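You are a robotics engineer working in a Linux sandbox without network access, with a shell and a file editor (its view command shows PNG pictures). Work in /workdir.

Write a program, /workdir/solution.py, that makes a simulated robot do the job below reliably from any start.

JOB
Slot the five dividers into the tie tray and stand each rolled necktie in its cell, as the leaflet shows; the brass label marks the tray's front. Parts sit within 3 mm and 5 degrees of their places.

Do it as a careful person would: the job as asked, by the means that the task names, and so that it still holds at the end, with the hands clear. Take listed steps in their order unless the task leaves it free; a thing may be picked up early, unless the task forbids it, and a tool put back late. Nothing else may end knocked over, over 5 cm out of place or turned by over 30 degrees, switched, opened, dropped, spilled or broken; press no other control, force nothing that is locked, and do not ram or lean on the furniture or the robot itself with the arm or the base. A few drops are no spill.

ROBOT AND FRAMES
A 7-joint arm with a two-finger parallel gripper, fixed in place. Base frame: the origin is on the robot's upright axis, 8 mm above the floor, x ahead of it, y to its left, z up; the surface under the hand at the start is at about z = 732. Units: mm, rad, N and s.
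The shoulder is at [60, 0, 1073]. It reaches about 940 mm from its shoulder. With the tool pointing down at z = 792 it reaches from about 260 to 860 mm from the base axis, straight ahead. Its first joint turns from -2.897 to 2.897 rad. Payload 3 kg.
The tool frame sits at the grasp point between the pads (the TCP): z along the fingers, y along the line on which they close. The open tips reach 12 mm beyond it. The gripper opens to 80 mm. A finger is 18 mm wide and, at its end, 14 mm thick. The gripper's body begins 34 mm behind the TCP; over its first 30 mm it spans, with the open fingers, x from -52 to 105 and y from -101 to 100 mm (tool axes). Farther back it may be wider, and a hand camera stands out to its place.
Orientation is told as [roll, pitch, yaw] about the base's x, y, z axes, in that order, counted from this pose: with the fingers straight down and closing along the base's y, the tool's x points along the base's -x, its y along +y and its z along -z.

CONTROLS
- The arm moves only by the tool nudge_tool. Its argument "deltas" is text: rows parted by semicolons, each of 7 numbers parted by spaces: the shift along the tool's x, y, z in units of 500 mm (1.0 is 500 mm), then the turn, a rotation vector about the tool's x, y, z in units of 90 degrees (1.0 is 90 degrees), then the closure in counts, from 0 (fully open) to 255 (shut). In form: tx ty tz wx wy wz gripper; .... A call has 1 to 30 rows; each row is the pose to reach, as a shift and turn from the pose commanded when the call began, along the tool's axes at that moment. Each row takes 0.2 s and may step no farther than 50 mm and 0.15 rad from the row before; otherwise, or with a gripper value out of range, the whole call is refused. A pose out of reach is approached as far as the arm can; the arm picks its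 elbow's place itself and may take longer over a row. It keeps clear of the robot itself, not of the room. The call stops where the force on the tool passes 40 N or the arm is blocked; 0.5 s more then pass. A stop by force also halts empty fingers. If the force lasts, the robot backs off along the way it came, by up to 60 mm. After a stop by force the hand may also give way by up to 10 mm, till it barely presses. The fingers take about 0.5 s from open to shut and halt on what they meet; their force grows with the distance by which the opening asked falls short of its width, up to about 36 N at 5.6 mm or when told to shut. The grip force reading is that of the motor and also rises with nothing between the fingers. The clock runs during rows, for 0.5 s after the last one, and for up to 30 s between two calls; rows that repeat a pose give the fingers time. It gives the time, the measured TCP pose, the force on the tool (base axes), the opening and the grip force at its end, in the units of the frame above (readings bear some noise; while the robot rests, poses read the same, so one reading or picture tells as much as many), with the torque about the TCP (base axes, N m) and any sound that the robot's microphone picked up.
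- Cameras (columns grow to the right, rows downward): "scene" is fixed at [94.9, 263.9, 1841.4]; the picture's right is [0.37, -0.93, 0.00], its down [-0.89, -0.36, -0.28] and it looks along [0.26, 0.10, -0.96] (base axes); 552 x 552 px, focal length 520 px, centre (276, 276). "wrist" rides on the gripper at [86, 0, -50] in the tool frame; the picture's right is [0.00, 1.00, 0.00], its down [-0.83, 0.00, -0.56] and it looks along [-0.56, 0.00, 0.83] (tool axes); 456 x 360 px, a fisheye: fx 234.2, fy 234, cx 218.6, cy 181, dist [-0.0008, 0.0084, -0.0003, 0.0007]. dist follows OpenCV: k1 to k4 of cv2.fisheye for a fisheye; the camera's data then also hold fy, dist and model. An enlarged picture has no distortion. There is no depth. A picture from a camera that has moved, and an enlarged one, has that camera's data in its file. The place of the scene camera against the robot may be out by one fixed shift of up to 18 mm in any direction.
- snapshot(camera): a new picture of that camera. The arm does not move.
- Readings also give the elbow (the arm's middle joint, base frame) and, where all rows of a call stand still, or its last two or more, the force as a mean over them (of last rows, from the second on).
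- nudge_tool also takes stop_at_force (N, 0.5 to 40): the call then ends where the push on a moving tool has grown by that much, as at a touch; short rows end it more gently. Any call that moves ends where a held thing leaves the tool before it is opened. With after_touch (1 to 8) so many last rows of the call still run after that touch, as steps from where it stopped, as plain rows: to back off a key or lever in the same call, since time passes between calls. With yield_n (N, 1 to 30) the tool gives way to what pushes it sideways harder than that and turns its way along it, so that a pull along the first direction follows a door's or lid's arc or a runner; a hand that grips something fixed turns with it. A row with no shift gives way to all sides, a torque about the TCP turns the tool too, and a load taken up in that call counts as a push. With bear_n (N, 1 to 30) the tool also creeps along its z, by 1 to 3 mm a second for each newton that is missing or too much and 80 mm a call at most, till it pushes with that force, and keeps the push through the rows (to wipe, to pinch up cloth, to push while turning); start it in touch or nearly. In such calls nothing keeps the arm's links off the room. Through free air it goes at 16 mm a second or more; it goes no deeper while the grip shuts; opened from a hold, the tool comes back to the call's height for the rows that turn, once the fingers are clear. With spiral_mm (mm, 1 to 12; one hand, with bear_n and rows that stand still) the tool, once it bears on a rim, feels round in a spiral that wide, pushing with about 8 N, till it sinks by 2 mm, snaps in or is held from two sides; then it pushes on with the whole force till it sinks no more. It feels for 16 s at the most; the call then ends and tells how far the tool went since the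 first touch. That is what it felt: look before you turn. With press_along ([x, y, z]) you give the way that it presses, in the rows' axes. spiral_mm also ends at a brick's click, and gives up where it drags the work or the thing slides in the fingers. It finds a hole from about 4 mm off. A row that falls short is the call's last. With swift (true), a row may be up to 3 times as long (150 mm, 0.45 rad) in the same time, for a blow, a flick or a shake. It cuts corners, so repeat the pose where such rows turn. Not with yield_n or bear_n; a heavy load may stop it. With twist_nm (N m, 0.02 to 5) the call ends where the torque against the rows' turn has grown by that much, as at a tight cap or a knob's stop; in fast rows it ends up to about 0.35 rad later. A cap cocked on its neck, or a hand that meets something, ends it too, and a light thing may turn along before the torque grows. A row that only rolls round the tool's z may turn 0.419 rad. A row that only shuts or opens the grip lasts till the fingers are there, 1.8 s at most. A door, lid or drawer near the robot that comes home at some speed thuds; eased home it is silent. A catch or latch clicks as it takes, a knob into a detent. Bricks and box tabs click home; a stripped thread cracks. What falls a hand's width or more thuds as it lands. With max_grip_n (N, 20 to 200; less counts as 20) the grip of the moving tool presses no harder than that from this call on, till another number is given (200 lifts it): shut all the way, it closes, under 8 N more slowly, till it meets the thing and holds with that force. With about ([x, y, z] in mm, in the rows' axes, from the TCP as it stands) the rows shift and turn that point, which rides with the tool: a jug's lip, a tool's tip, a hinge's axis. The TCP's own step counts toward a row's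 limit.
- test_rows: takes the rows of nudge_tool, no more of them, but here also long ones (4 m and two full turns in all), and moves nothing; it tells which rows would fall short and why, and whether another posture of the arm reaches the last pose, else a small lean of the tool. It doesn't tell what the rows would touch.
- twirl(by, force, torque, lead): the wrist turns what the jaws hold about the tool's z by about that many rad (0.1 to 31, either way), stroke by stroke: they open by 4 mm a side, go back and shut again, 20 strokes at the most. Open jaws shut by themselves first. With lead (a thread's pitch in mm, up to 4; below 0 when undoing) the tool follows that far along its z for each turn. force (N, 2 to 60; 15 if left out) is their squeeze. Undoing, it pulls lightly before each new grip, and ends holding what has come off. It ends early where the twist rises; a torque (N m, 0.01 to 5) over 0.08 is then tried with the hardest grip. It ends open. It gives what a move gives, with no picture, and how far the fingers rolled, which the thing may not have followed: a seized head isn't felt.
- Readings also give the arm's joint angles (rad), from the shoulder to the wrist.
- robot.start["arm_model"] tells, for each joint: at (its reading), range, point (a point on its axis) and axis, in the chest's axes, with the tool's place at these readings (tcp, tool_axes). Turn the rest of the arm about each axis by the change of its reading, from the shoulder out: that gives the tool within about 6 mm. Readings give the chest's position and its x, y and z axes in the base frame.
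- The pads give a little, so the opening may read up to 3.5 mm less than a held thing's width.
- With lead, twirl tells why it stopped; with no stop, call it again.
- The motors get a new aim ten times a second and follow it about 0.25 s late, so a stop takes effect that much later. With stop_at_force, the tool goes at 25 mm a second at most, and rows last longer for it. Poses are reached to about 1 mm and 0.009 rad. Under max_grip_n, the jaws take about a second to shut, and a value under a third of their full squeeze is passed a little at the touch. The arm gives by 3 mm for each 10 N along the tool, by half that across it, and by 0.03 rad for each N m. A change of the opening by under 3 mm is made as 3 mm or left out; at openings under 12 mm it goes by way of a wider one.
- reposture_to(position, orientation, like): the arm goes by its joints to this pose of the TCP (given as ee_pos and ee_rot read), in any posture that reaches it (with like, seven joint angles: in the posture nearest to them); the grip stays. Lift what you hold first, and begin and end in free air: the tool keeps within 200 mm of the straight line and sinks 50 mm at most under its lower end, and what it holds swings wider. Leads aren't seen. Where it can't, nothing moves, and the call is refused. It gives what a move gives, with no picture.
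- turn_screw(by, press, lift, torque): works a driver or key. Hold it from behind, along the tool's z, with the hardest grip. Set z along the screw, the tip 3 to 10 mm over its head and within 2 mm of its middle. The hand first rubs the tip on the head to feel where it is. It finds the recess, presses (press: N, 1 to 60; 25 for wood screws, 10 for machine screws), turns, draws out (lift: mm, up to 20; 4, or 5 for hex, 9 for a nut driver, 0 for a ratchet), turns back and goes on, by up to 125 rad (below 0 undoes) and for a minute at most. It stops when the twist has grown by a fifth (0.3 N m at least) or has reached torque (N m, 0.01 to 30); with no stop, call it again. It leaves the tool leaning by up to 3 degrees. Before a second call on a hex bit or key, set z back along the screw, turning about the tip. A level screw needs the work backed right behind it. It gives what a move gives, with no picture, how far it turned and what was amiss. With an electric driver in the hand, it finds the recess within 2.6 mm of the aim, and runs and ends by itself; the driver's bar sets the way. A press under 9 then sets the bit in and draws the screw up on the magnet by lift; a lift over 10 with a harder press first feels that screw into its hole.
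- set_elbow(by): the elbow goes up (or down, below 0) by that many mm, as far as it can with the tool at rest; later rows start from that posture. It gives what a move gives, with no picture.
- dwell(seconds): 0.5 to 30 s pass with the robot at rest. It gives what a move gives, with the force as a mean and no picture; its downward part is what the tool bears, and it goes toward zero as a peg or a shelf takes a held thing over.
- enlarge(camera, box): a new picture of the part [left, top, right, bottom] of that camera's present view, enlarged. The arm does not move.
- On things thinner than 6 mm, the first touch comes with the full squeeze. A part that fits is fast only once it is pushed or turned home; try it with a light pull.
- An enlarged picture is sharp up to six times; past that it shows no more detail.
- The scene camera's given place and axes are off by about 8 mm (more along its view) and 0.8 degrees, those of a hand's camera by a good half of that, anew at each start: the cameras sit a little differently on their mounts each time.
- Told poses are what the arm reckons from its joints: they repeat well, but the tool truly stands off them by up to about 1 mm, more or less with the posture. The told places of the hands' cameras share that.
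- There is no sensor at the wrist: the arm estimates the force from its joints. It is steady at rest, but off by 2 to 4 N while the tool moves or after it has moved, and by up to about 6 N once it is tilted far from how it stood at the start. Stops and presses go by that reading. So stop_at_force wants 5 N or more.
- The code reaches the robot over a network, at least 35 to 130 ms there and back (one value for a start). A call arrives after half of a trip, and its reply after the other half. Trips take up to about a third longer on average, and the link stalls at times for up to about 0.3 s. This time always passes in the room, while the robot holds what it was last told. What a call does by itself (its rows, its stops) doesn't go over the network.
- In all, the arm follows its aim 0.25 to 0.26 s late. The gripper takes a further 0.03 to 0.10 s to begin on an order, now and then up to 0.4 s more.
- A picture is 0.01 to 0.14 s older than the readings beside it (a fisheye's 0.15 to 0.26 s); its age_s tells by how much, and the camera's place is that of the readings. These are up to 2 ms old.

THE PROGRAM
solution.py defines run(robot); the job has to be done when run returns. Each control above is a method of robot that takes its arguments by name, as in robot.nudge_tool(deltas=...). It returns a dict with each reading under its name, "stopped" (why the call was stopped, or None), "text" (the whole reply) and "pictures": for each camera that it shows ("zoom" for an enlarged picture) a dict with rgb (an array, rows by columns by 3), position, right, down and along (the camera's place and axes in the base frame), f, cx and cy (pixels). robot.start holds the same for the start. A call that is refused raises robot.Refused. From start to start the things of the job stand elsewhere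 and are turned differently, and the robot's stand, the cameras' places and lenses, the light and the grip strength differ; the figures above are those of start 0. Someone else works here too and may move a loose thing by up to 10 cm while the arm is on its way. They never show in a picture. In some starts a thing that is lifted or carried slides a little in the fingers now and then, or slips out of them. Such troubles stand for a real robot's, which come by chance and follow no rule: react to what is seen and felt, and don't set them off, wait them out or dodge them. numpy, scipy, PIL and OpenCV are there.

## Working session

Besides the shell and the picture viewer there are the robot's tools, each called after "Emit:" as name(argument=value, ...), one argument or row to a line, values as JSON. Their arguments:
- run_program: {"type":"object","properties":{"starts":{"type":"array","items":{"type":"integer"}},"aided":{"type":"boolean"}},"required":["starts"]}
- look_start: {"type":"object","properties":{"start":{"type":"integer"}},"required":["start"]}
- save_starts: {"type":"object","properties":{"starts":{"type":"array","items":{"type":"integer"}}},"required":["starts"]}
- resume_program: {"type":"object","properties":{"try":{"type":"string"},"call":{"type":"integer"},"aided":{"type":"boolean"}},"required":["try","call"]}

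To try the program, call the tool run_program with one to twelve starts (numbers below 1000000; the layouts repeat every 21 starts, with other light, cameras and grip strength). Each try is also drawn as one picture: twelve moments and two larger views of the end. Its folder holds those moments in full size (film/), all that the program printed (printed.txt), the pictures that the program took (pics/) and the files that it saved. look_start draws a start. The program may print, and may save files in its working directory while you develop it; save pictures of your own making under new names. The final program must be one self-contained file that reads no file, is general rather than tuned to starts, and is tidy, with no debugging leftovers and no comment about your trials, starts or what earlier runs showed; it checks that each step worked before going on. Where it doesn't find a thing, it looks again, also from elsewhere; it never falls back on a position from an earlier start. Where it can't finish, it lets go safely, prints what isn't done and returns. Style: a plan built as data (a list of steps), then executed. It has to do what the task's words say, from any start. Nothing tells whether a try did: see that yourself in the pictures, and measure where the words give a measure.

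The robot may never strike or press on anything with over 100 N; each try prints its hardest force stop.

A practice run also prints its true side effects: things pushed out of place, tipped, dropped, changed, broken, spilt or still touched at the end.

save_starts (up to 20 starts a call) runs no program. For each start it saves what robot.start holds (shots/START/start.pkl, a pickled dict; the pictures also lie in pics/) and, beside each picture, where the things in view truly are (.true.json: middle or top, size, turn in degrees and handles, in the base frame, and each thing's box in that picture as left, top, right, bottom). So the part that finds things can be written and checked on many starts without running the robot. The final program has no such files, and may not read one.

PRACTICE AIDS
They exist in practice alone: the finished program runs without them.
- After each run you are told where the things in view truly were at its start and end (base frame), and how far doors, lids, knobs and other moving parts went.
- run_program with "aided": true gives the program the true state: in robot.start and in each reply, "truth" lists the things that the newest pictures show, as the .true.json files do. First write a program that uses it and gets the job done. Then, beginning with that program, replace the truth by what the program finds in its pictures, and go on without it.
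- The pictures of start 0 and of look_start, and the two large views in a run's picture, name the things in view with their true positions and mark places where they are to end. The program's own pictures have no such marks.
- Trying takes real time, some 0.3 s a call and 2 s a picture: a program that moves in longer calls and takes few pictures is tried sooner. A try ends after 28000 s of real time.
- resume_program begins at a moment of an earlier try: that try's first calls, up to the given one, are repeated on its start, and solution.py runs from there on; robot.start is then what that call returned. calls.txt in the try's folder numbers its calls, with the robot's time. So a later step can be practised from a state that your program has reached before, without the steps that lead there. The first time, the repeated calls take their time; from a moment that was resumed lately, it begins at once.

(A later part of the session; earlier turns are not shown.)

View /workdir/tmp/a.png

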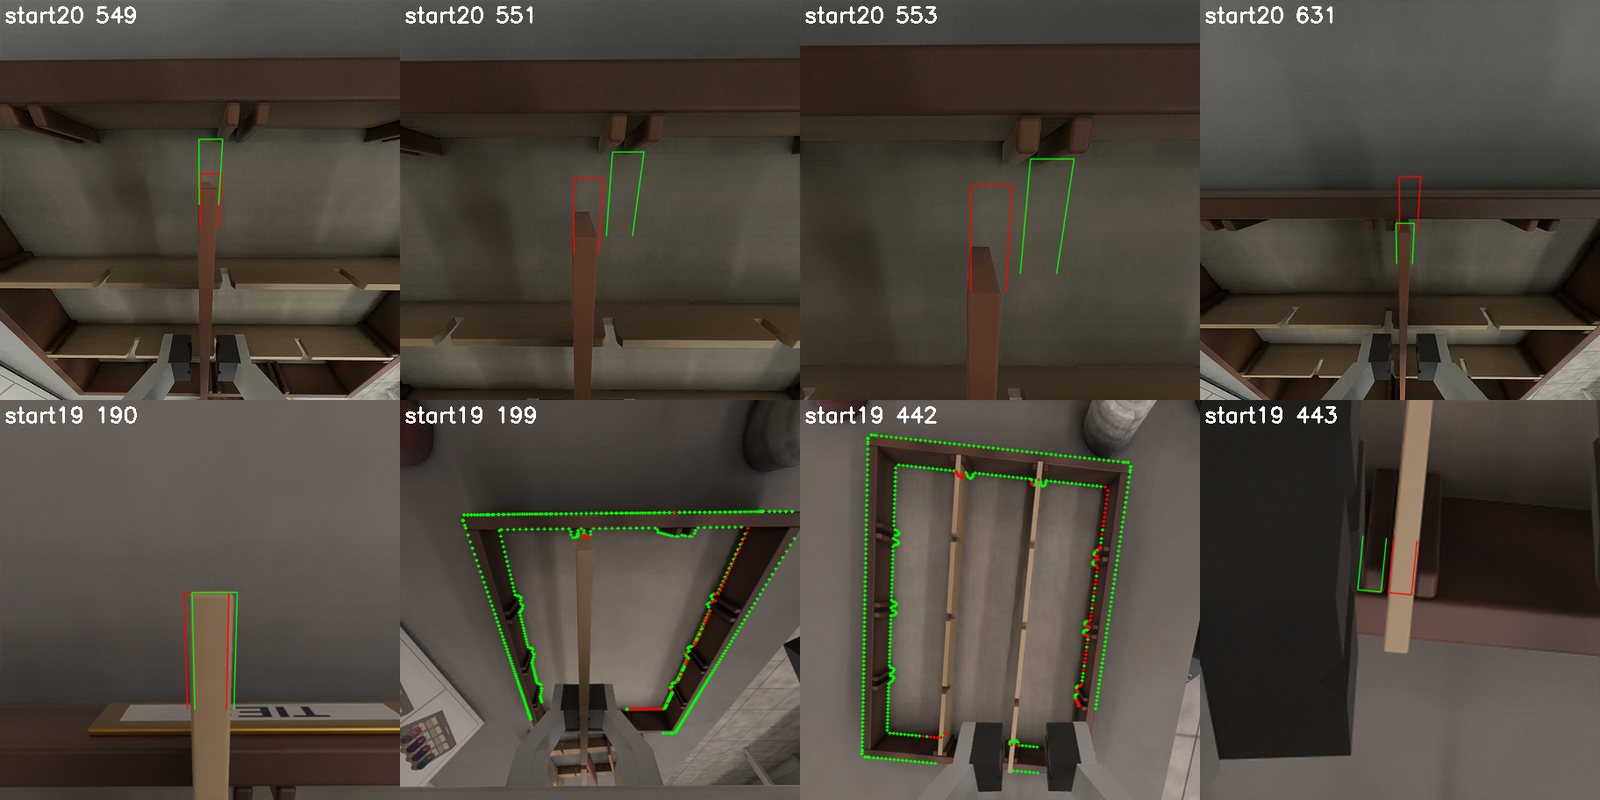

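View /workdir/tmp/b.png

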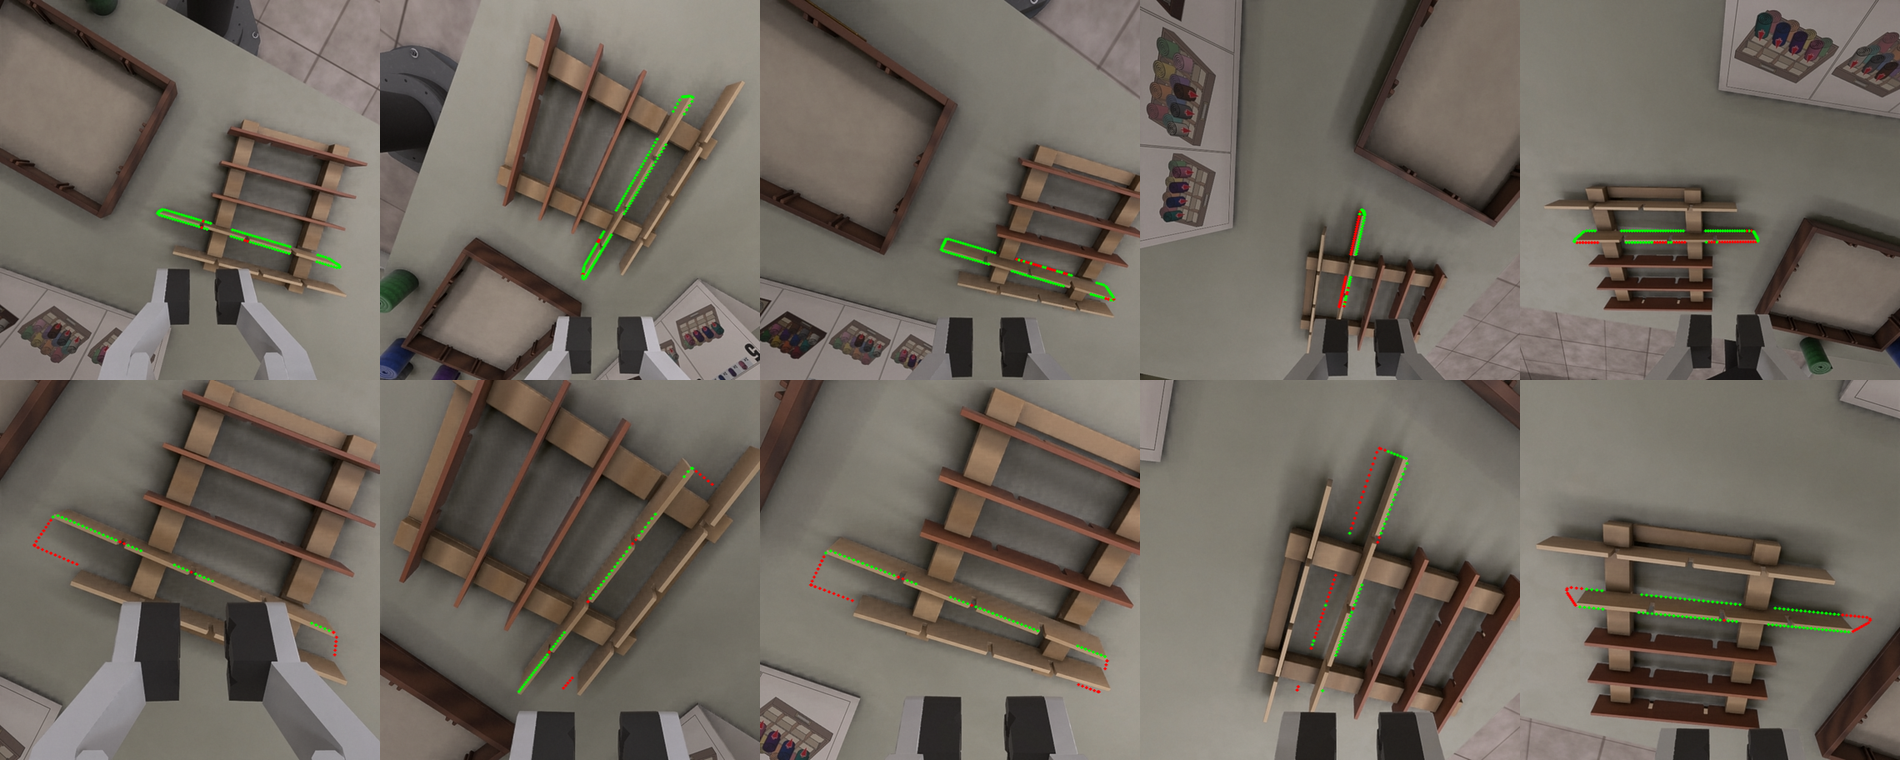

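```bash
cd /workdir && wc -l dev/*.py && cat dev/build.sh dev/cfg.py
```

```text
    40 dev/base0.py
     1 dev/cfg.py
    48 dev/collect.py
    69 dev/devtail.py
    54 dev/ds.py
     7 dev/ed.py
     4 dev/mk.py
    13 dev/mont.py
   111 dev/p1_geometry.py
    68 dev/p2_parts.py
   240 dev/p3_arm.py
   175 dev/p4_vision.py
   165 dev/p5_things.py
   123 dev/p5b_strays.py
   339 dev/p6_bench.py
   549 dev/p7_job.py
    66 dev/x1.py
  2072 total
#!/bin/bash
# build.sh dev|final
cd /workdir
if [ "$1" = final ]; then cat dev/p[0-9]*.py | grep -v '#dev$' > solution.py; else cat dev/p[0-9]*.py dev/devtail.py $2 > solution.py; fi
python3 -m py_compile solution.py
FAULT.update(Divider=0.8, left=3, way=(110, 330)); PLAN = PLAN[:4]; ATTEMPTS = 3
```

```bash
cd /workdir && cat dev/p7_job.py
```

```text
# ---------------------------------------------------------------- grips and motions

CARRY = 78.0                                # a carried part's height over the table, clear of the ties
END_TO_GRIP = 81.5                          # a held divider's near end stays in the camera's view
FACE_OPENING, EDGE_OPENING, TIE_OPENING = 26.0, 44.0, 64.0
CAGE = 14.0                                 # an opening in which a divider stands loose but cannot fall
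IN_PADS = np.array([1, 0, 1, 0, 1, 0])      # the shifts and turns that closing pads do not square up
ROLL = 0.3

# A divider goes in leaning, so that one lower edge finds the slots: first its near end, which is drawn
# against wall and rib, then its far end. Rows: gap of the near end from its wall; that end's shift
# toward the rib and height over the rim; the same for the far end; the lean.
OVER_SLOTS = (2.2, 0.3, 8.0, 0.0, 16.0, ROLL)
INTO_SLOTS = [(2.2, 0.3, -2.0, 0.0, 6.0, ROLL),
              (-1.0, 3.0, -3.5, 0.0, 4.0, ROLL),
              (-1.5, 2.8, -3.5, 0.0, -2.0, ROLL),
              (-1.5, 2.8, -3.5, 3.0, -3.5, ROLL),
              (-1.2, 3.4, -6.0, 3.6, -6.0, 0.0),
              (-1.0, 3.4, -12.0, 3.6, -12.0, 0.0)]
HOME = (-1.0, 3.4, -33.0, 3.6, -33.0, 0.0)

# A fallen divider is laid across the tray's rim. There the leaning hand closes on it step by step: one pad
# stops its lower edge and the other slips under it and tips it up. Rows: the hand's lean, the opening,
# the stopping pad's distance from that edge, and how far its tip reaches past the edge.
RIM_STANDS = [turn(z=flip) @ shift(x, 0, RIM) @ turn(z=np.pi / 2) for x in (12, -56, -104, 80) for flip in (0, np.pi)]
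LYING = shift(0, -2, 2) @ turn(x=np.pi / 2)
TIPPING = [(0, 60, 14, 8), (0, 38, 3, 8), (0.58, 38, 4.5, 3), (0.58, 33, 2, 6), (0.58, 29.5, 2, 6),
           (0.58, 26, 2, 5.5), (0.58, 22.5, 2, 5), (0.58, 19, 2, 4), (0.58, 15.5, 2, 3.5), (0.58, 12, 3, 3)]

# Grips on a tie, the best first: the hand's angle to the tie's axis, and the TCP's distance
# from that axis and below the tie's top.
TIE_STYLES = [(0, 0, 12), (0.2, 0, 12), (0.4, 0, 12), (0.6, 0, 11), (0.75, 3, 9), (0.8, 9, 7), (0.8, 14, 6),
              (1.05, 6, 22), (1.05, 13, 22), (1.57, 8, 30), (-1.57, 8, 30), (1.57, 20, 30), (-1.57, 20, 30),
              (2.1, 6, 38), (2.62, 0, 48)]


def divider_grip(divider):
    return shift(END_TO_GRIP - divider.length / 2, 0, DIVIDER_HEIGHT - 8) @ DOWN


def fallen_divider_grips(divider):
    """Sets of grips on a divider in any pose, the best first, each with the width that it holds."""
    marks = np.linspace(-1, 1, 11) * (divider.length / 2 - 12)
    for roll, lean in ((0, 0), (0.25, 0), (0, 0.3), (0.5, 0), (0.4, 0.3), (0, 0.6), (0.4, 0.6)):
        turns = [turn(x=way) @ turn(z=flip) for way in {roll, -roll} for flip in (0, np.pi)]
        tips = 12 * np.cos(lean) + 9.5 * np.sin(lean)
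        for depth in (18, 10):
            yield 4, [shift(x, 0, DIVIDER_HEIGHT) @ way @ shift(z=tips - depth) @ turn(y=lean) @ DOWN
                      for x in marks for way in turns]
        for depth in (5, 3, 1.3):
            yield 32, [shift(x, 0, DIVIDER_HEIGHT / 2) @ turn(x=-np.pi / 2) @ way
                       @ shift(z=tips - depth - 16 * np.sin(roll)) @ turn(y=lean) @ DOWN for x in marks for way in turns]


def slotting_pose(divider, side, stage):
    """The divider's pose at a stage of going in, in the frame of its final place."""
    gap, near_y, near_z, far_y, far_z, roll = stage
    length = divider.length
    return (shift(gap - length / 2 - 0.5, side * near_y, DIVIDER_HEIGHT + near_z)
            @ turn(z=side * (far_y - near_y) / length) @ turn(y=(near_z - far_z) / length)
            @ turn(x=-side * roll) @ shift(length / 2, -2 * side, 0))


def tipping_hand(stage, flip):
    """The hand's pose at a stage of tipping a divider up, in the frame of its stand."""
    lean, opening, gap, past = stage
    return shift(0, -2, 4) @ turn(x=lean) @ shift(0, gap - opening / 2, 12 - past) @ turn(z=flip) @ DOWN


def tie_grips(lean, back, depth):
    return [turn(z=angle) @ shift(back * np.sign(lean), 0, -depth) @ turn(y=lean) @ DOWN
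            for angle in np.arange(48) * np.pi / 24]


# ---------------------------------------------------------------- the steps of the job

class Job(Bench):

    def __init__(self, robot):
        super().__init__(robot)
        self.drawn = 0.0                    # how far the rack has been drawn toward the robot
        self.grip_views = []                # spots on the held part, with their pictures as it was taken

    def survey(self):
        self.rests.update({divider: ("rack", divider.in_rack) for divider in DIVIDERS})
        self.find_tray()
        self.find_leaflet()
        self.calibrate_camera()
        self.find_leaflet()
        self.find_rack()
        self.find_ties()
        self.find_front()
        self.known_table = spatial.Delaunay([box.pose[:2, 3] for box in self.obstacles()])

    # ------------------------------------------------------------ handling any part

    def above(self, pose, height=HOVER):
        return shift(z=self.table + height - pose[2, 3]) @ pose

    def choose_grip(self, grips, opening, need, places, *skip):
        """The grip that leaves the hand room at all places and turns it least; None if none has the room needed."""
        grips = [grip for grip in grips if all((place @ grip)[2, 2] < -0.3 and in_reach(place @ grip, 0.15) for place in places)]
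        if not grips:
            return None
        hands = [[place @ grip for grip in grips] for place in places]
        rooms = np.min([self.room(poses, opening, *skip) for poses in hands], axis=0)
        polar = np.array([[to_polar(pose) for pose in poses] for poses in hands])
        effort = (0.5 * np.abs(polar[..., 5]) + 6 * norm(polar[..., 3:5])).sum(0) + 0.01 * norm(np.array(grips)[:, :3, 3])
        merit = np.where(rooms > need, np.minimum(rooms, 9) - effort, -np.inf)
        return grips[merit.argmax()] if rooms.max() > need else None

    def lower(self, goal, slack):
        """Goes down to the goal, slowly over the last stretch, where a touch ends the move too."""
        self.move(shift(z=slack) @ goal, pace=5, stop_at_force=10)
        self.arm.line(goal, pace=1, free=False, stop_at_force=7)
        self.check_move()

    def close_on(self, part, pose, grip, width):
        for opening in (width + 5, 0):
            self.arm.jaws(opening)
        if abs(self.arm.width - width) > 2 + 0.15 * width:
            raise Trouble(f"the {part.name} is not between the fingers")
        held = step_pose(pose_step(inv(self.arm.pose) @ pose @ grip) * IN_PADS) @ inv(grip)
        self.rests[part] = "hand", held
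        spots = [held] if part in TIES else [held @ shift(x - part.length / 2, 0, DIVIDER_HEIGHT) for x in (7, 58)]
        self.grip_views = [(spot, self.look_at_grip(spot)) for spot in spots]
        log("held", part.name, self.arm.width, off(self, part, self.pose_of(part))); maybe_slide(self)  #dev

    def look_at_grip(self, spot):
        half = 26 if self.held in TIES else 8
        return self.arm.look(apply(self.arm.pose @ spot, square_grid(half, half)))

    def has_slid(self):
        compare = tie_has_slid if self.held in TIES else divider_has_slid
        return any(compare(view, self.look_at_grip(spot), spot) for spot, view in self.grip_views)

    def at_carry_height(self, hand):
        lowest = self.held.box.at(hand @ self.rests[self.held][1]).skin(300)[:, 2].min()
        return shift(z=max(self.table + CARRY - lowest, 0)) @ hand

    def lift(self):
        start, end = self.arm.aim, self.at_carry_height(self.arm.aim)
        if end[2, 3] > start[2, 3] + 3:
            self.move(*[shift(z=rise) @ start for rise in (2, 5, 9, 15) if start[2, 3] + rise < end[2, 3]], end, pace=15)

    def hand_for(self, pose):
        """The hand pose that puts the held part in a pose of the tray's frame."""
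        return self.frames["tray"] @ pose @ inv(self.rests[self.held][1])

    def ease(self, pose, opening):
        """Rates how well the hand can put its part in a pose of the tray's frame."""
        return in_reach(self.hand_for(pose), 0.15), min(self.room([self.hand_for(pose)], opening)[0], 5)

    def carry_over_tray(self, pose):
        self.lift()
        self.travel(self.at_carry_height(self.hand_for(pose)))
        self.sight("tray")

    def release(self, holder, pose):
        self.rests[self.held] = holder, pose
        self.arm.jaws(self.arm.width + 12)
        self.move(self.above(self.arm.aim), pace=15)

    # ------------------------------------------------------------ dividers

    def rack_pose(self, divider, rack):
        """The divider's frame in the rack, turned so that its grip lies on the robot's side."""
        ways = [rack @ divider.in_rack @ turn(z=flip) for flip in (0, np.pi)]
        ways = [way for way in ways if abs(to_polar(way @ DOWN)[5] - SPIN_MIDDLE) < SPIN_RANGE - 0.2]
        return max(ways, key=lambda way: reach_left(way @ divider_grip(divider)))

    def grasp_in_rack(self, divider, grip):
        self.arm.opening = FACE_OPENING
        self.travel(self.above(self.rack_pose(divider, self.frames["rack"]) @ grip))
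        self.sight("rack")
        pose = self.rack_pose(divider, self.frames["rack"])
        pose = self.sight_end(divider, pose, 10, 45)
        self.move(shift(z=28) @ pose @ grip)
        self.move(pose @ grip, pace=5, stop_at_force=10)
        self.close_on(divider, pose, grip, 4)

    def slide_rack(self, distance):
        """Draws the rack along its rails, by the foremost divider."""
        handle, rack = DIVIDERS[-1], self.frames["rack"]
        skin = np.concatenate([box.skin(10) for box in RACK + self.contents("rack")])
        way = [rack @ shift(y=-step) for step in np.linspace(0, distance, 8)]
        if clearance(way, skin, self.obstacles("rack", *self.parts_in("rack"))).min() < 1:
            raise Trouble("something stands in the rack's way")
        self.grasp_in_rack(handle, shift(z=DIVIDER_HEIGHT - 8) @ DOWN)
        rack, start = self.frames["rack"], shift(z=1) @ self.arm.aim
        self.arm.line(start, shift(*-distance * rack[:3, 1]) @ start, pace=5, stop_at_force=12)
        moved = (start - self.arm.aim)[:3, 3] @ rack[:3, 1]
        self.frames["rack"], self.drawn = rack @ shift(y=-moved), self.drawn + moved
        self.release("rack", handle.in_rack)
        self.sight("rack")
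        if abs(moved - distance) > 3:
            raise Trouble("the rack did not slide all the way")

    def draw_rack_near(self, divider):
        for distance in range(0, 200, 10):
            grip = self.rack_pose(divider, self.frames["rack"] @ shift(y=-distance)) @ divider_grip(divider)
            if reach_left(grip) > (12 if distance else 5):
                if distance:
                    self.slide_rack(distance)
                return

    def put_rack_back(self):
        if self.drawn > 5:
            self.slide_rack(-self.drawn)

    def free_stands(self, divider):
        """The stands on the rim at which a divider's ends touch nothing."""
        skin = np.concatenate([divider.box.at(way @ divider.on_stand).skin(10) for way in (LYING, np.eye(4))])
        rooms = clearance(self.frames["tray"] @ np.array(RIM_STANDS), skin, self.obstacles("tray", "rack", *DIVIDERS))
        return [stand for stand, room in zip(RIM_STANDS, rooms) if room >= min(rooms.max(), 12)]

    def tipping_places(self, divider):
        """The stands on the rim, each with a turn of the hand, at which there is room to tip a divider up."""
        for stand, flip in itertools.product(self.free_stands(divider), (0, np.pi)):
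            hands = [self.frames["tray"] @ stand @ tipping_hand(stage, flip) for stage in TIPPING]
            if all(in_reach(hand, 0.15) and self.room([hand], stage[1], divider)[0] > 1 for hand, stage in zip(hands, TIPPING)):
                yield stand, flip

    def grasp_fallen_divider(self, divider):
        pose = self.pose_of(divider)
        pose = pose @ turn(z=np.pi * (pose[2, 1] < 0))
        flat = [shift(z=6) @ self.frames["tray"] @ stand @ LYING @ divider.on_stand
                for stand, _ in self.tipping_places(divider)]
        for width, grips in fallen_divider_grips(divider):
            opening = FACE_OPENING if width == 4 else EDGE_OPENING
            for places in [[pose]] if width == 4 else [[pose, place] for place in flat]:
                grip = self.choose_grip(grips, opening, -0.5, places, divider)
                if grip is not None:
                    log("fallen grip", width, S(grip), self.room([pose @ grip], opening, divider))  #dev
                    self.arm.opening = opening
                    self.travel(self.above(pose @ grip @ shift(z=-20)))
                    self.move(pose @ grip @ shift(z=-20), pace=10)
                    self.move(pose @ grip @ shift(z=-4), pace=3, stop_at_force=10)
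                    self.arm.line(pose @ grip @ shift(z=2.5), pace=0.6, free=False, stop_at_force=6)
                    self.close_on(divider, pose, grip, width)
                    return
        raise Trouble(f"the hand has no room to take the fallen {divider.name}")

    def tip_divider_up(self, divider):
        """Lays a divider that is held by its edges across the rim and takes it by its faces."""
        places = [(stand, flip, stand @ LYING @ divider.on_stand) for stand, flip in self.tipping_places(divider)]
        if not places:
            raise Trouble(f"there is no room to raise the {divider.name}")
        stand, flip, flat = max(places, key=lambda place: self.ease(place[2], EDGE_OPENING))
        self.carry_over_tray(flat)
        self.lower(shift(z=4) @ self.hand_for(flat), 6)
        self.release("loose", self.frames["tray"] @ flat)
        hands = [self.frames["tray"] @ stand @ tipping_hand(stage, flip) for stage in TIPPING]
        self.travel(self.above(hands[0]))
        self.move(shift(z=30) @ hands[0], pace=10)
        for hand, (_, opening, _, _) in zip(hands, TIPPING):
            self.arm.opening = opening
            self.move(hand, pace=3, stop_at_force=12)
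            keep("tip", self.arm.window((-.7, -.6), (.7, .7)))  #dev
        grip = inv(divider.on_stand) @ shift(z=12) @ turn(z=flip) @ DOWN
        self.close_on(divider, self.arm.pose @ inv(grip), grip, 4)

    def stand_divider_on_rim(self, divider):
        """Stands a divider that is held by its faces across the rim."""
        held = self.rests[divider][1]
        grip = inv(held @ turn(z=np.pi * (held[0, 0] > 0)))
        self.rests[divider] = "hand", inv(step_pose(pose_step(grip @ DOWN) * IN_PADS) @ DOWN)
        stands = [stand @ divider.on_stand @ turn(z=flip) for stand in self.free_stands(divider) for flip in (0, np.pi)]
        stand = max(stands, key=lambda stand: self.ease(stand, CAGE))
        self.carry_over_tray(stand)
        self.lower(self.hand_for(stand), 25)
        return stand

    def renew_grip(self, divider):
        """Takes a held divider anew as it stands on the rim: squarely, and at the right distance from its end."""
        if self.arm.width > CAGE:
            self.tip_divider_up(divider)
        stand = self.stand_divider_on_rim(divider)
        pose, grip = self.frames["tray"] @ stand, divider_grip(divider)
        self.rests[divider] = "loose", pose
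        self.arm.jaws(CAGE)
        for span in (16, 8, 4):
            pose = self.sight_end(divider, pose, span, -8, pace=3, stop_at_force=12)
        self.move(pose @ grip, pace=3)
        self.close_on(divider, pose, grip, 4)

    def insert_divider(self, divider):
        def pose(flip, side, stage):
            return divider.in_tray @ turn(z=flip) @ slotting_pose(divider, side, stage)

        def merit(way):
            hands = [self.hand_for(pose(*way, stage)) for stage in (OVER_SLOTS, INTO_SLOTS[3], HOME)]
            return (all(in_reach(hand, 0.15) for hand in hands),
                    min(self.room(hands, 4, *DIVIDERS).min(), 11) - 3 * abs(to_polar(hands[0])[5]))

        way = max(itertools.product((0, np.pi), (-1, 1)), key=merit)
        self.carry_over_tray(shift(z=85) @ pose(*way, HOME))
        if self.has_slid():
            raise Trouble(f"the {divider.name} has slid in the fingers")
        self.move(self.hand_for(pose(*way, OVER_SLOTS)), pace=10)
        self.move(*[self.hand_for(pose(*way, stage)) for stage in INTO_SLOTS], pace=1, free=False, stop_at_force=20)
        self.move(shift(z=2.5) @ self.hand_for(pose(*way, HOME)), pace=3, free=False, stop_at_force=20)
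        self.arm.line(self.hand_for(pose(*way, HOME)), pace=1, free=False, stop_at_force=10)
        if self.has_slid():
            raise Trouble(f"the {divider.name} has slid in the fingers")
        self.release("tray", divider.in_tray)

    def check_divider(self, divider):
        """Makes sure that both ends of a divider are in their slots."""
        self.sight("tray")
        spin = to_polar(self.arm.aim)[5]
        self.travel(*self.vantages(self.box_of(divider).pose[:3, 3], 250, [spin, 0], 0.45, 0.1))
        self.sight("tray")
        ends = [self.pose_of(divider) @ turn(z=flip) @ shift(-divider.length / 2, 0, DIVIDER_HEIGHT) for flip in (0, np.pi)]
        for end in ends:
            view = self.arm.look(apply(end, square_grid(20, 20)))
            found, contrast = find_end(view, end, 4)
            log("check end", contrast, S(inv(end) @ found)[:2]); keep("end", view, end, found)  #dev
            if contrast < 0.1 or norm((found - end)[:3, 3]) > 2.5:
                self.lose(divider)
                raise Trouble(f"the {divider.name} does not sit in its slots")

    def slot_divider(self, divider):
        if self.holder(divider) == "loose":
            self.grasp_fallen_divider(divider)
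        if self.holder(divider) == "hand":
            self.renew_grip(divider)
        if self.holder(divider) == "rack":
            self.draw_rack_near(divider)
            self.grasp_in_rack(divider, divider_grip(divider))
        if self.holder(divider) == "hand":
            self.insert_divider(divider)
            self.check_divider(divider)

    # ------------------------------------------------------------ ties

    def grip_for(self, tie, *skip):
        """The best grip that the hand has room for, if possible one that also suits the tie's cell."""
        here, cell = self.pose_of(tie), self.frames["tray"] @ tie.in_tray
        for style, places in [(TIE_STYLES[0], [here, cell])] + [(style, [here]) for style in TIE_STYLES]:
            grip = self.choose_grip(tie_grips(*style), TIE_OPENING, 1.5, places, tie, *skip)
            if grip is not None:
                log("style", style, len(places))  #dev
                return grip
        return None

    def make_room(self, tie):
        """Moves the tie that is most in the way of taking this one."""
        others = [other for other in self.parts_in("table") if other is not tie]
        grip = self.grip_for(tie, *others)
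        if grip is None:
            raise Trouble(f"the hand cannot get at the {tie.name}")
        hand, skin = self.pose_of(tie) @ grip, hand_skin(TIE_OPENING)
        for other in sorted(others, key=lambda other: clearance([hand], skin, [self.box_of(other)])[0]):
            if self.grip_for(other) is not None:
                self.grasp_tie(other)
                self.park_tie(other)
                return

    def grasp_tie(self, tie):
        self.arm.opening = TIE_OPENING
        self.travel(self.above(self.pose_of(tie) @ self.grip_for(tie), 120))
        found = self.examine_tie(self.pose_of(tie))
        if found:
            self.rests[tie] = self.holder(tie), found.pose
        elif self.holder(tie) == "table":
            raise Trouble(f"the {tie.name} is not where it was")
        if self.new_ties(self.arm.window(*WIDE[0]), [self.pose_of(other) for other in self.parts_in("table")]):
            raise Trouble("a tie has been moved")
        pose, grip = self.pose_of(tie), self.grip_for(tie)
        if grip is None:
            raise Trouble(f"the hand has no room to take the {tie.name}")
        if norm(pose_step(inv(self.arm.aim) @ pose @ grip)[3:]) > 0.3:
            self.travel(self.above(pose @ grip, 120))
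        self.move(shift(z=36) @ pose @ grip)
        self.move(pose @ grip, pace=5, stop_at_force=10)
        self.close_on(tie, pose, grip, 2 * TIE_RADIUS)

    def free_spots(self, near):
        """Points on the table with room round them, the handiest first."""
        grid = apply(shift(*near[:2], self.table + 15), square_grid(600, 15)).reshape(-1, 3)
        radius = norm(grid[:, :2] - SHOULDER[:2])
        grid = grid[(self.known_table.find_simplex(grid[:, :2]) >= 0) & (radius > 380) & (radius < 720)]
        things = self.obstacles() + [Box((-142, -108, 0), (142, 108, RIM), self.frames["tray"]),
                                     Box((-82, -118, 0), (82, 118, RIM), self.frames["rack"])]
        gap = np.min([box.distance(grid) for box in things], axis=0)
        grid, gap = grid[gap > 42], gap[gap > 42]
        return grid[np.argsort(norm(grid - near) - 6 * np.minimum(gap, 70)), :2]

    def park_tie(self, tie):
        """Stands the held tie on a free spot or, if the grip does not allow that, lays it there with its top to the robot."""
        held = self.rests[tie][1]
        lean = np.arctan2(held[0, 2], -held[2, 2])
        stands = -0.55 < lean < 1.2
        tilt = lean if stands else lean - np.sign(lean) * np.pi / 2
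        spins = np.arange(-1.4, 3.2, 0.35) if stands else np.array([0, -0.5, 0.5, -1, 1]) + np.pi * (lean < 0)
        spins = sorted(spins, key=lambda spin: abs(spin - to_polar(self.arm.aim)[5]))
        self.lift()
        for spot in self.free_spots(self.arm.aim[:3, 3]):
            middle = np.r_[spot, self.table + (TIE_HEIGHT / 2 if stands else TIE_RADIUS)]
            hands = [turn(z=bearing(spot) + spin) @ turn(y=tilt) @ DOWN for spin in spins]
            hands = [shift(*middle - (hand @ held @ tie.box.pose)[:3, 3]) @ hand for hand in hands]
            for hand, room in zip(hands, self.room(hands, TIE_OPENING)):
                if room > 3 and in_reach(hand, 0.15) and self.try_travel(self.at_carry_height(hand)):
                    log("park", lean, to_polar(hand), room)  #dev
                    self.move(shift(z=40) @ hand, pace=10)
                    self.lower(shift(z=-3) @ hand, 18)
                    self.release(*self.settle(tie, hand @ held))
                    return
        raise Trouble(f"there is no free spot for the {tie.name}")

    def seat_tie(self, tie):
        """Stands the held tie in its cell, or parks it for a better grip."""
        hand = self.hand_for(tie.in_tray)
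        if hand[2, 2] < -0.995 and in_reach(hand) and self.room([hand], TIE_OPENING)[0] > 0.5:
            self.carry_over_tray(tie.in_tray)
            if not self.has_slid():
                self.move(shift(z=38) @ self.hand_for(tie.in_tray), pace=15)
                self.lower(self.hand_for(tie.in_tray), 3)
                self.release("tray", tie.in_tray)
                return
        self.park_tie(tie)

    def check_tie(self, tie, distance, angle):
        """Looks at a tie in its cell; if it is off by more than that, it counts as loose again."""
        found = self.examine_tie(self.pose_of(tie))
        if not found:
            self.lose(tie)
            raise Trouble(f"the {tie.name} does not stand in its cell")
        miss = pose_step(inv(self.pose_of(tie)) @ found.pose)
        log("SEAT", S(inv(self.pose_of(tie)) @ found.pose), found.tail_is_sure)  #dev
        if norm(miss[:3]) > distance or found.tail_is_sure and norm(miss[3:]) > angle:
            self.rests[tie] = "loose", found.pose

    def stand_tie(self, tie):
        if self.held not in (None, tie):
            self.park_tie(self.held)
        for _ in range(12):
            if self.holder(tie) is None:
                self.find_stray(tie)
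            elif self.holder(tie) == "hand":
                self.seat_tie(tie)
            elif self.holder(tie) != "tray" and self.grip_for(tie) is None:
                self.make_room(tie)
            elif self.holder(tie) != "tray":
                self.grasp_tie(tie)
            else:
                if norm((self.arm.aim - self.pose_of(tie))[:2, 3]) > 20:
                    self.travel(*self.vantages(self.pose_of(tie)[:3, 3], 180))
                self.sight("tray")
                self.check_tie(tie, 1.8, 0.07)
                if self.holder(tie) == "tray":
                    return
        raise Trouble(f"the {tie.name} did not come to stand in its cell")

    # ------------------------------------------------------------ finishing and mishaps

    def inspect(self):
        """Looks at all ties once more and puts right any that has been nudged since."""
        self.travel(*self.vantages(apply(self.frames["tray"], [0, 0, RIM]), 260, [0, 1], 0.45, 0.1))
        self.sight("tray")
        for tie in TIES:
            if self.holder(tie) == "tray":
                self.check_tie(tie, 2.6, np.pi)
        for tie in TIES:
            if self.holder(tie) != "tray":
                self.stand_tie(tie)

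    def withdraw(self):
        self.travel(from_polar(self.ahead, 450, self.table + 300))

    def get_clear(self):
        """Notes whether the hand has lost its part, and raises it."""
        if self.held:
            self.arm.jaws(0)
            if self.arm.width < 1.5:
                log("LOST", self.held.name, S(self.arm.pose)[:3])  #dev
                self.lose(self.held)
        if not self.held:
            self.arm.jaws(max(self.arm.opening, min(self.arm.width + 12, TIE_OPENING)))
        if self.arm.aim[2, 3] < self.table + HOVER - 5:
            self.move(self.above(self.arm.aim), pace=5, stop_at_force=20)

    def regroup(self):
        """After a mishap: finds everything anew that may have been moved or have fallen."""
        self.get_clear()
        if self.known_table is None:
            return
        for part in self.parts_in("loose"):
            self.lose(part)
        save_state(self)  #dev
        self.find_again("tray")
        if any(self.holder(divider) != "tray" for divider in DIVIDERS):
            self.find_again("rack")
        for part in self.parts_in(None):
            self.find_stray(part)
        self.find_ties()
        for part in self.parts_in(None):
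            self.find_stray(part)

    def give_up(self):
        """Puts down what the hand holds and takes the hand away."""
        self.get_clear()
        part = self.held
        if part in TIES:
            self.park_tie(part)
        elif part:
            place = RIM_STANDS[0] @ (LYING if self.arm.width > CAGE else np.eye(4)) @ part.on_stand
            place = max((place, turn(z=np.pi) @ place), key=lambda place: in_reach(self.hand_for(place)))
            self.travel(self.at_carry_height(self.hand_for(place)))
            self.lower(self.hand_for(place), 25)
            self.release("loose", self.frames["tray"] @ place)
        self.withdraw()


PLAN = [("look over the table", Job.survey, ()),
        *[(f"slot in the {divider.name}", Job.slot_divider, (divider,)) for divider in DIVIDERS[:-1]],
        ("put the rack back", Job.put_rack_back, ()),
        (f"slot in the {DIVIDERS[-1].name}", Job.slot_divider, (DIVIDERS[-1],)),
        *[(f"stand the {tie.name} in its cell", Job.stand_tie, (tie,)) for tie in TIES],
        ("check the filled tray", Job.inspect, ()),
        ("take the hand away", Job.withdraw, ())]
ATTEMPTS = 6


def carry_out(job, title, action, arguments):
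    """Tries a step until it has worked; False if it never does."""
    for attempt in range(ATTEMPTS):
        try:
            if attempt:
                job.regroup()
            action(job, *arguments)
            return True
        except (Trouble, job.arm.robot.Refused) as trouble:
            log("TROUBLE", trouble); trouble = str(trouble)[:75]  #dev
            print(f"{title}: {trouble}")
    return False


def run(robot):
    job = Job(robot)
    STATE["job"] = job  #dev
    for number, step in enumerate(PLAN):
        log("==", step[0])  #dev
        if not carry_out(job, *step):
            carry_out(job, "let go", Job.give_up, ())
            print("Not done:", "; ".join(title for title, _, _ in PLAN[number:]))
            return
    print("Done.")
```

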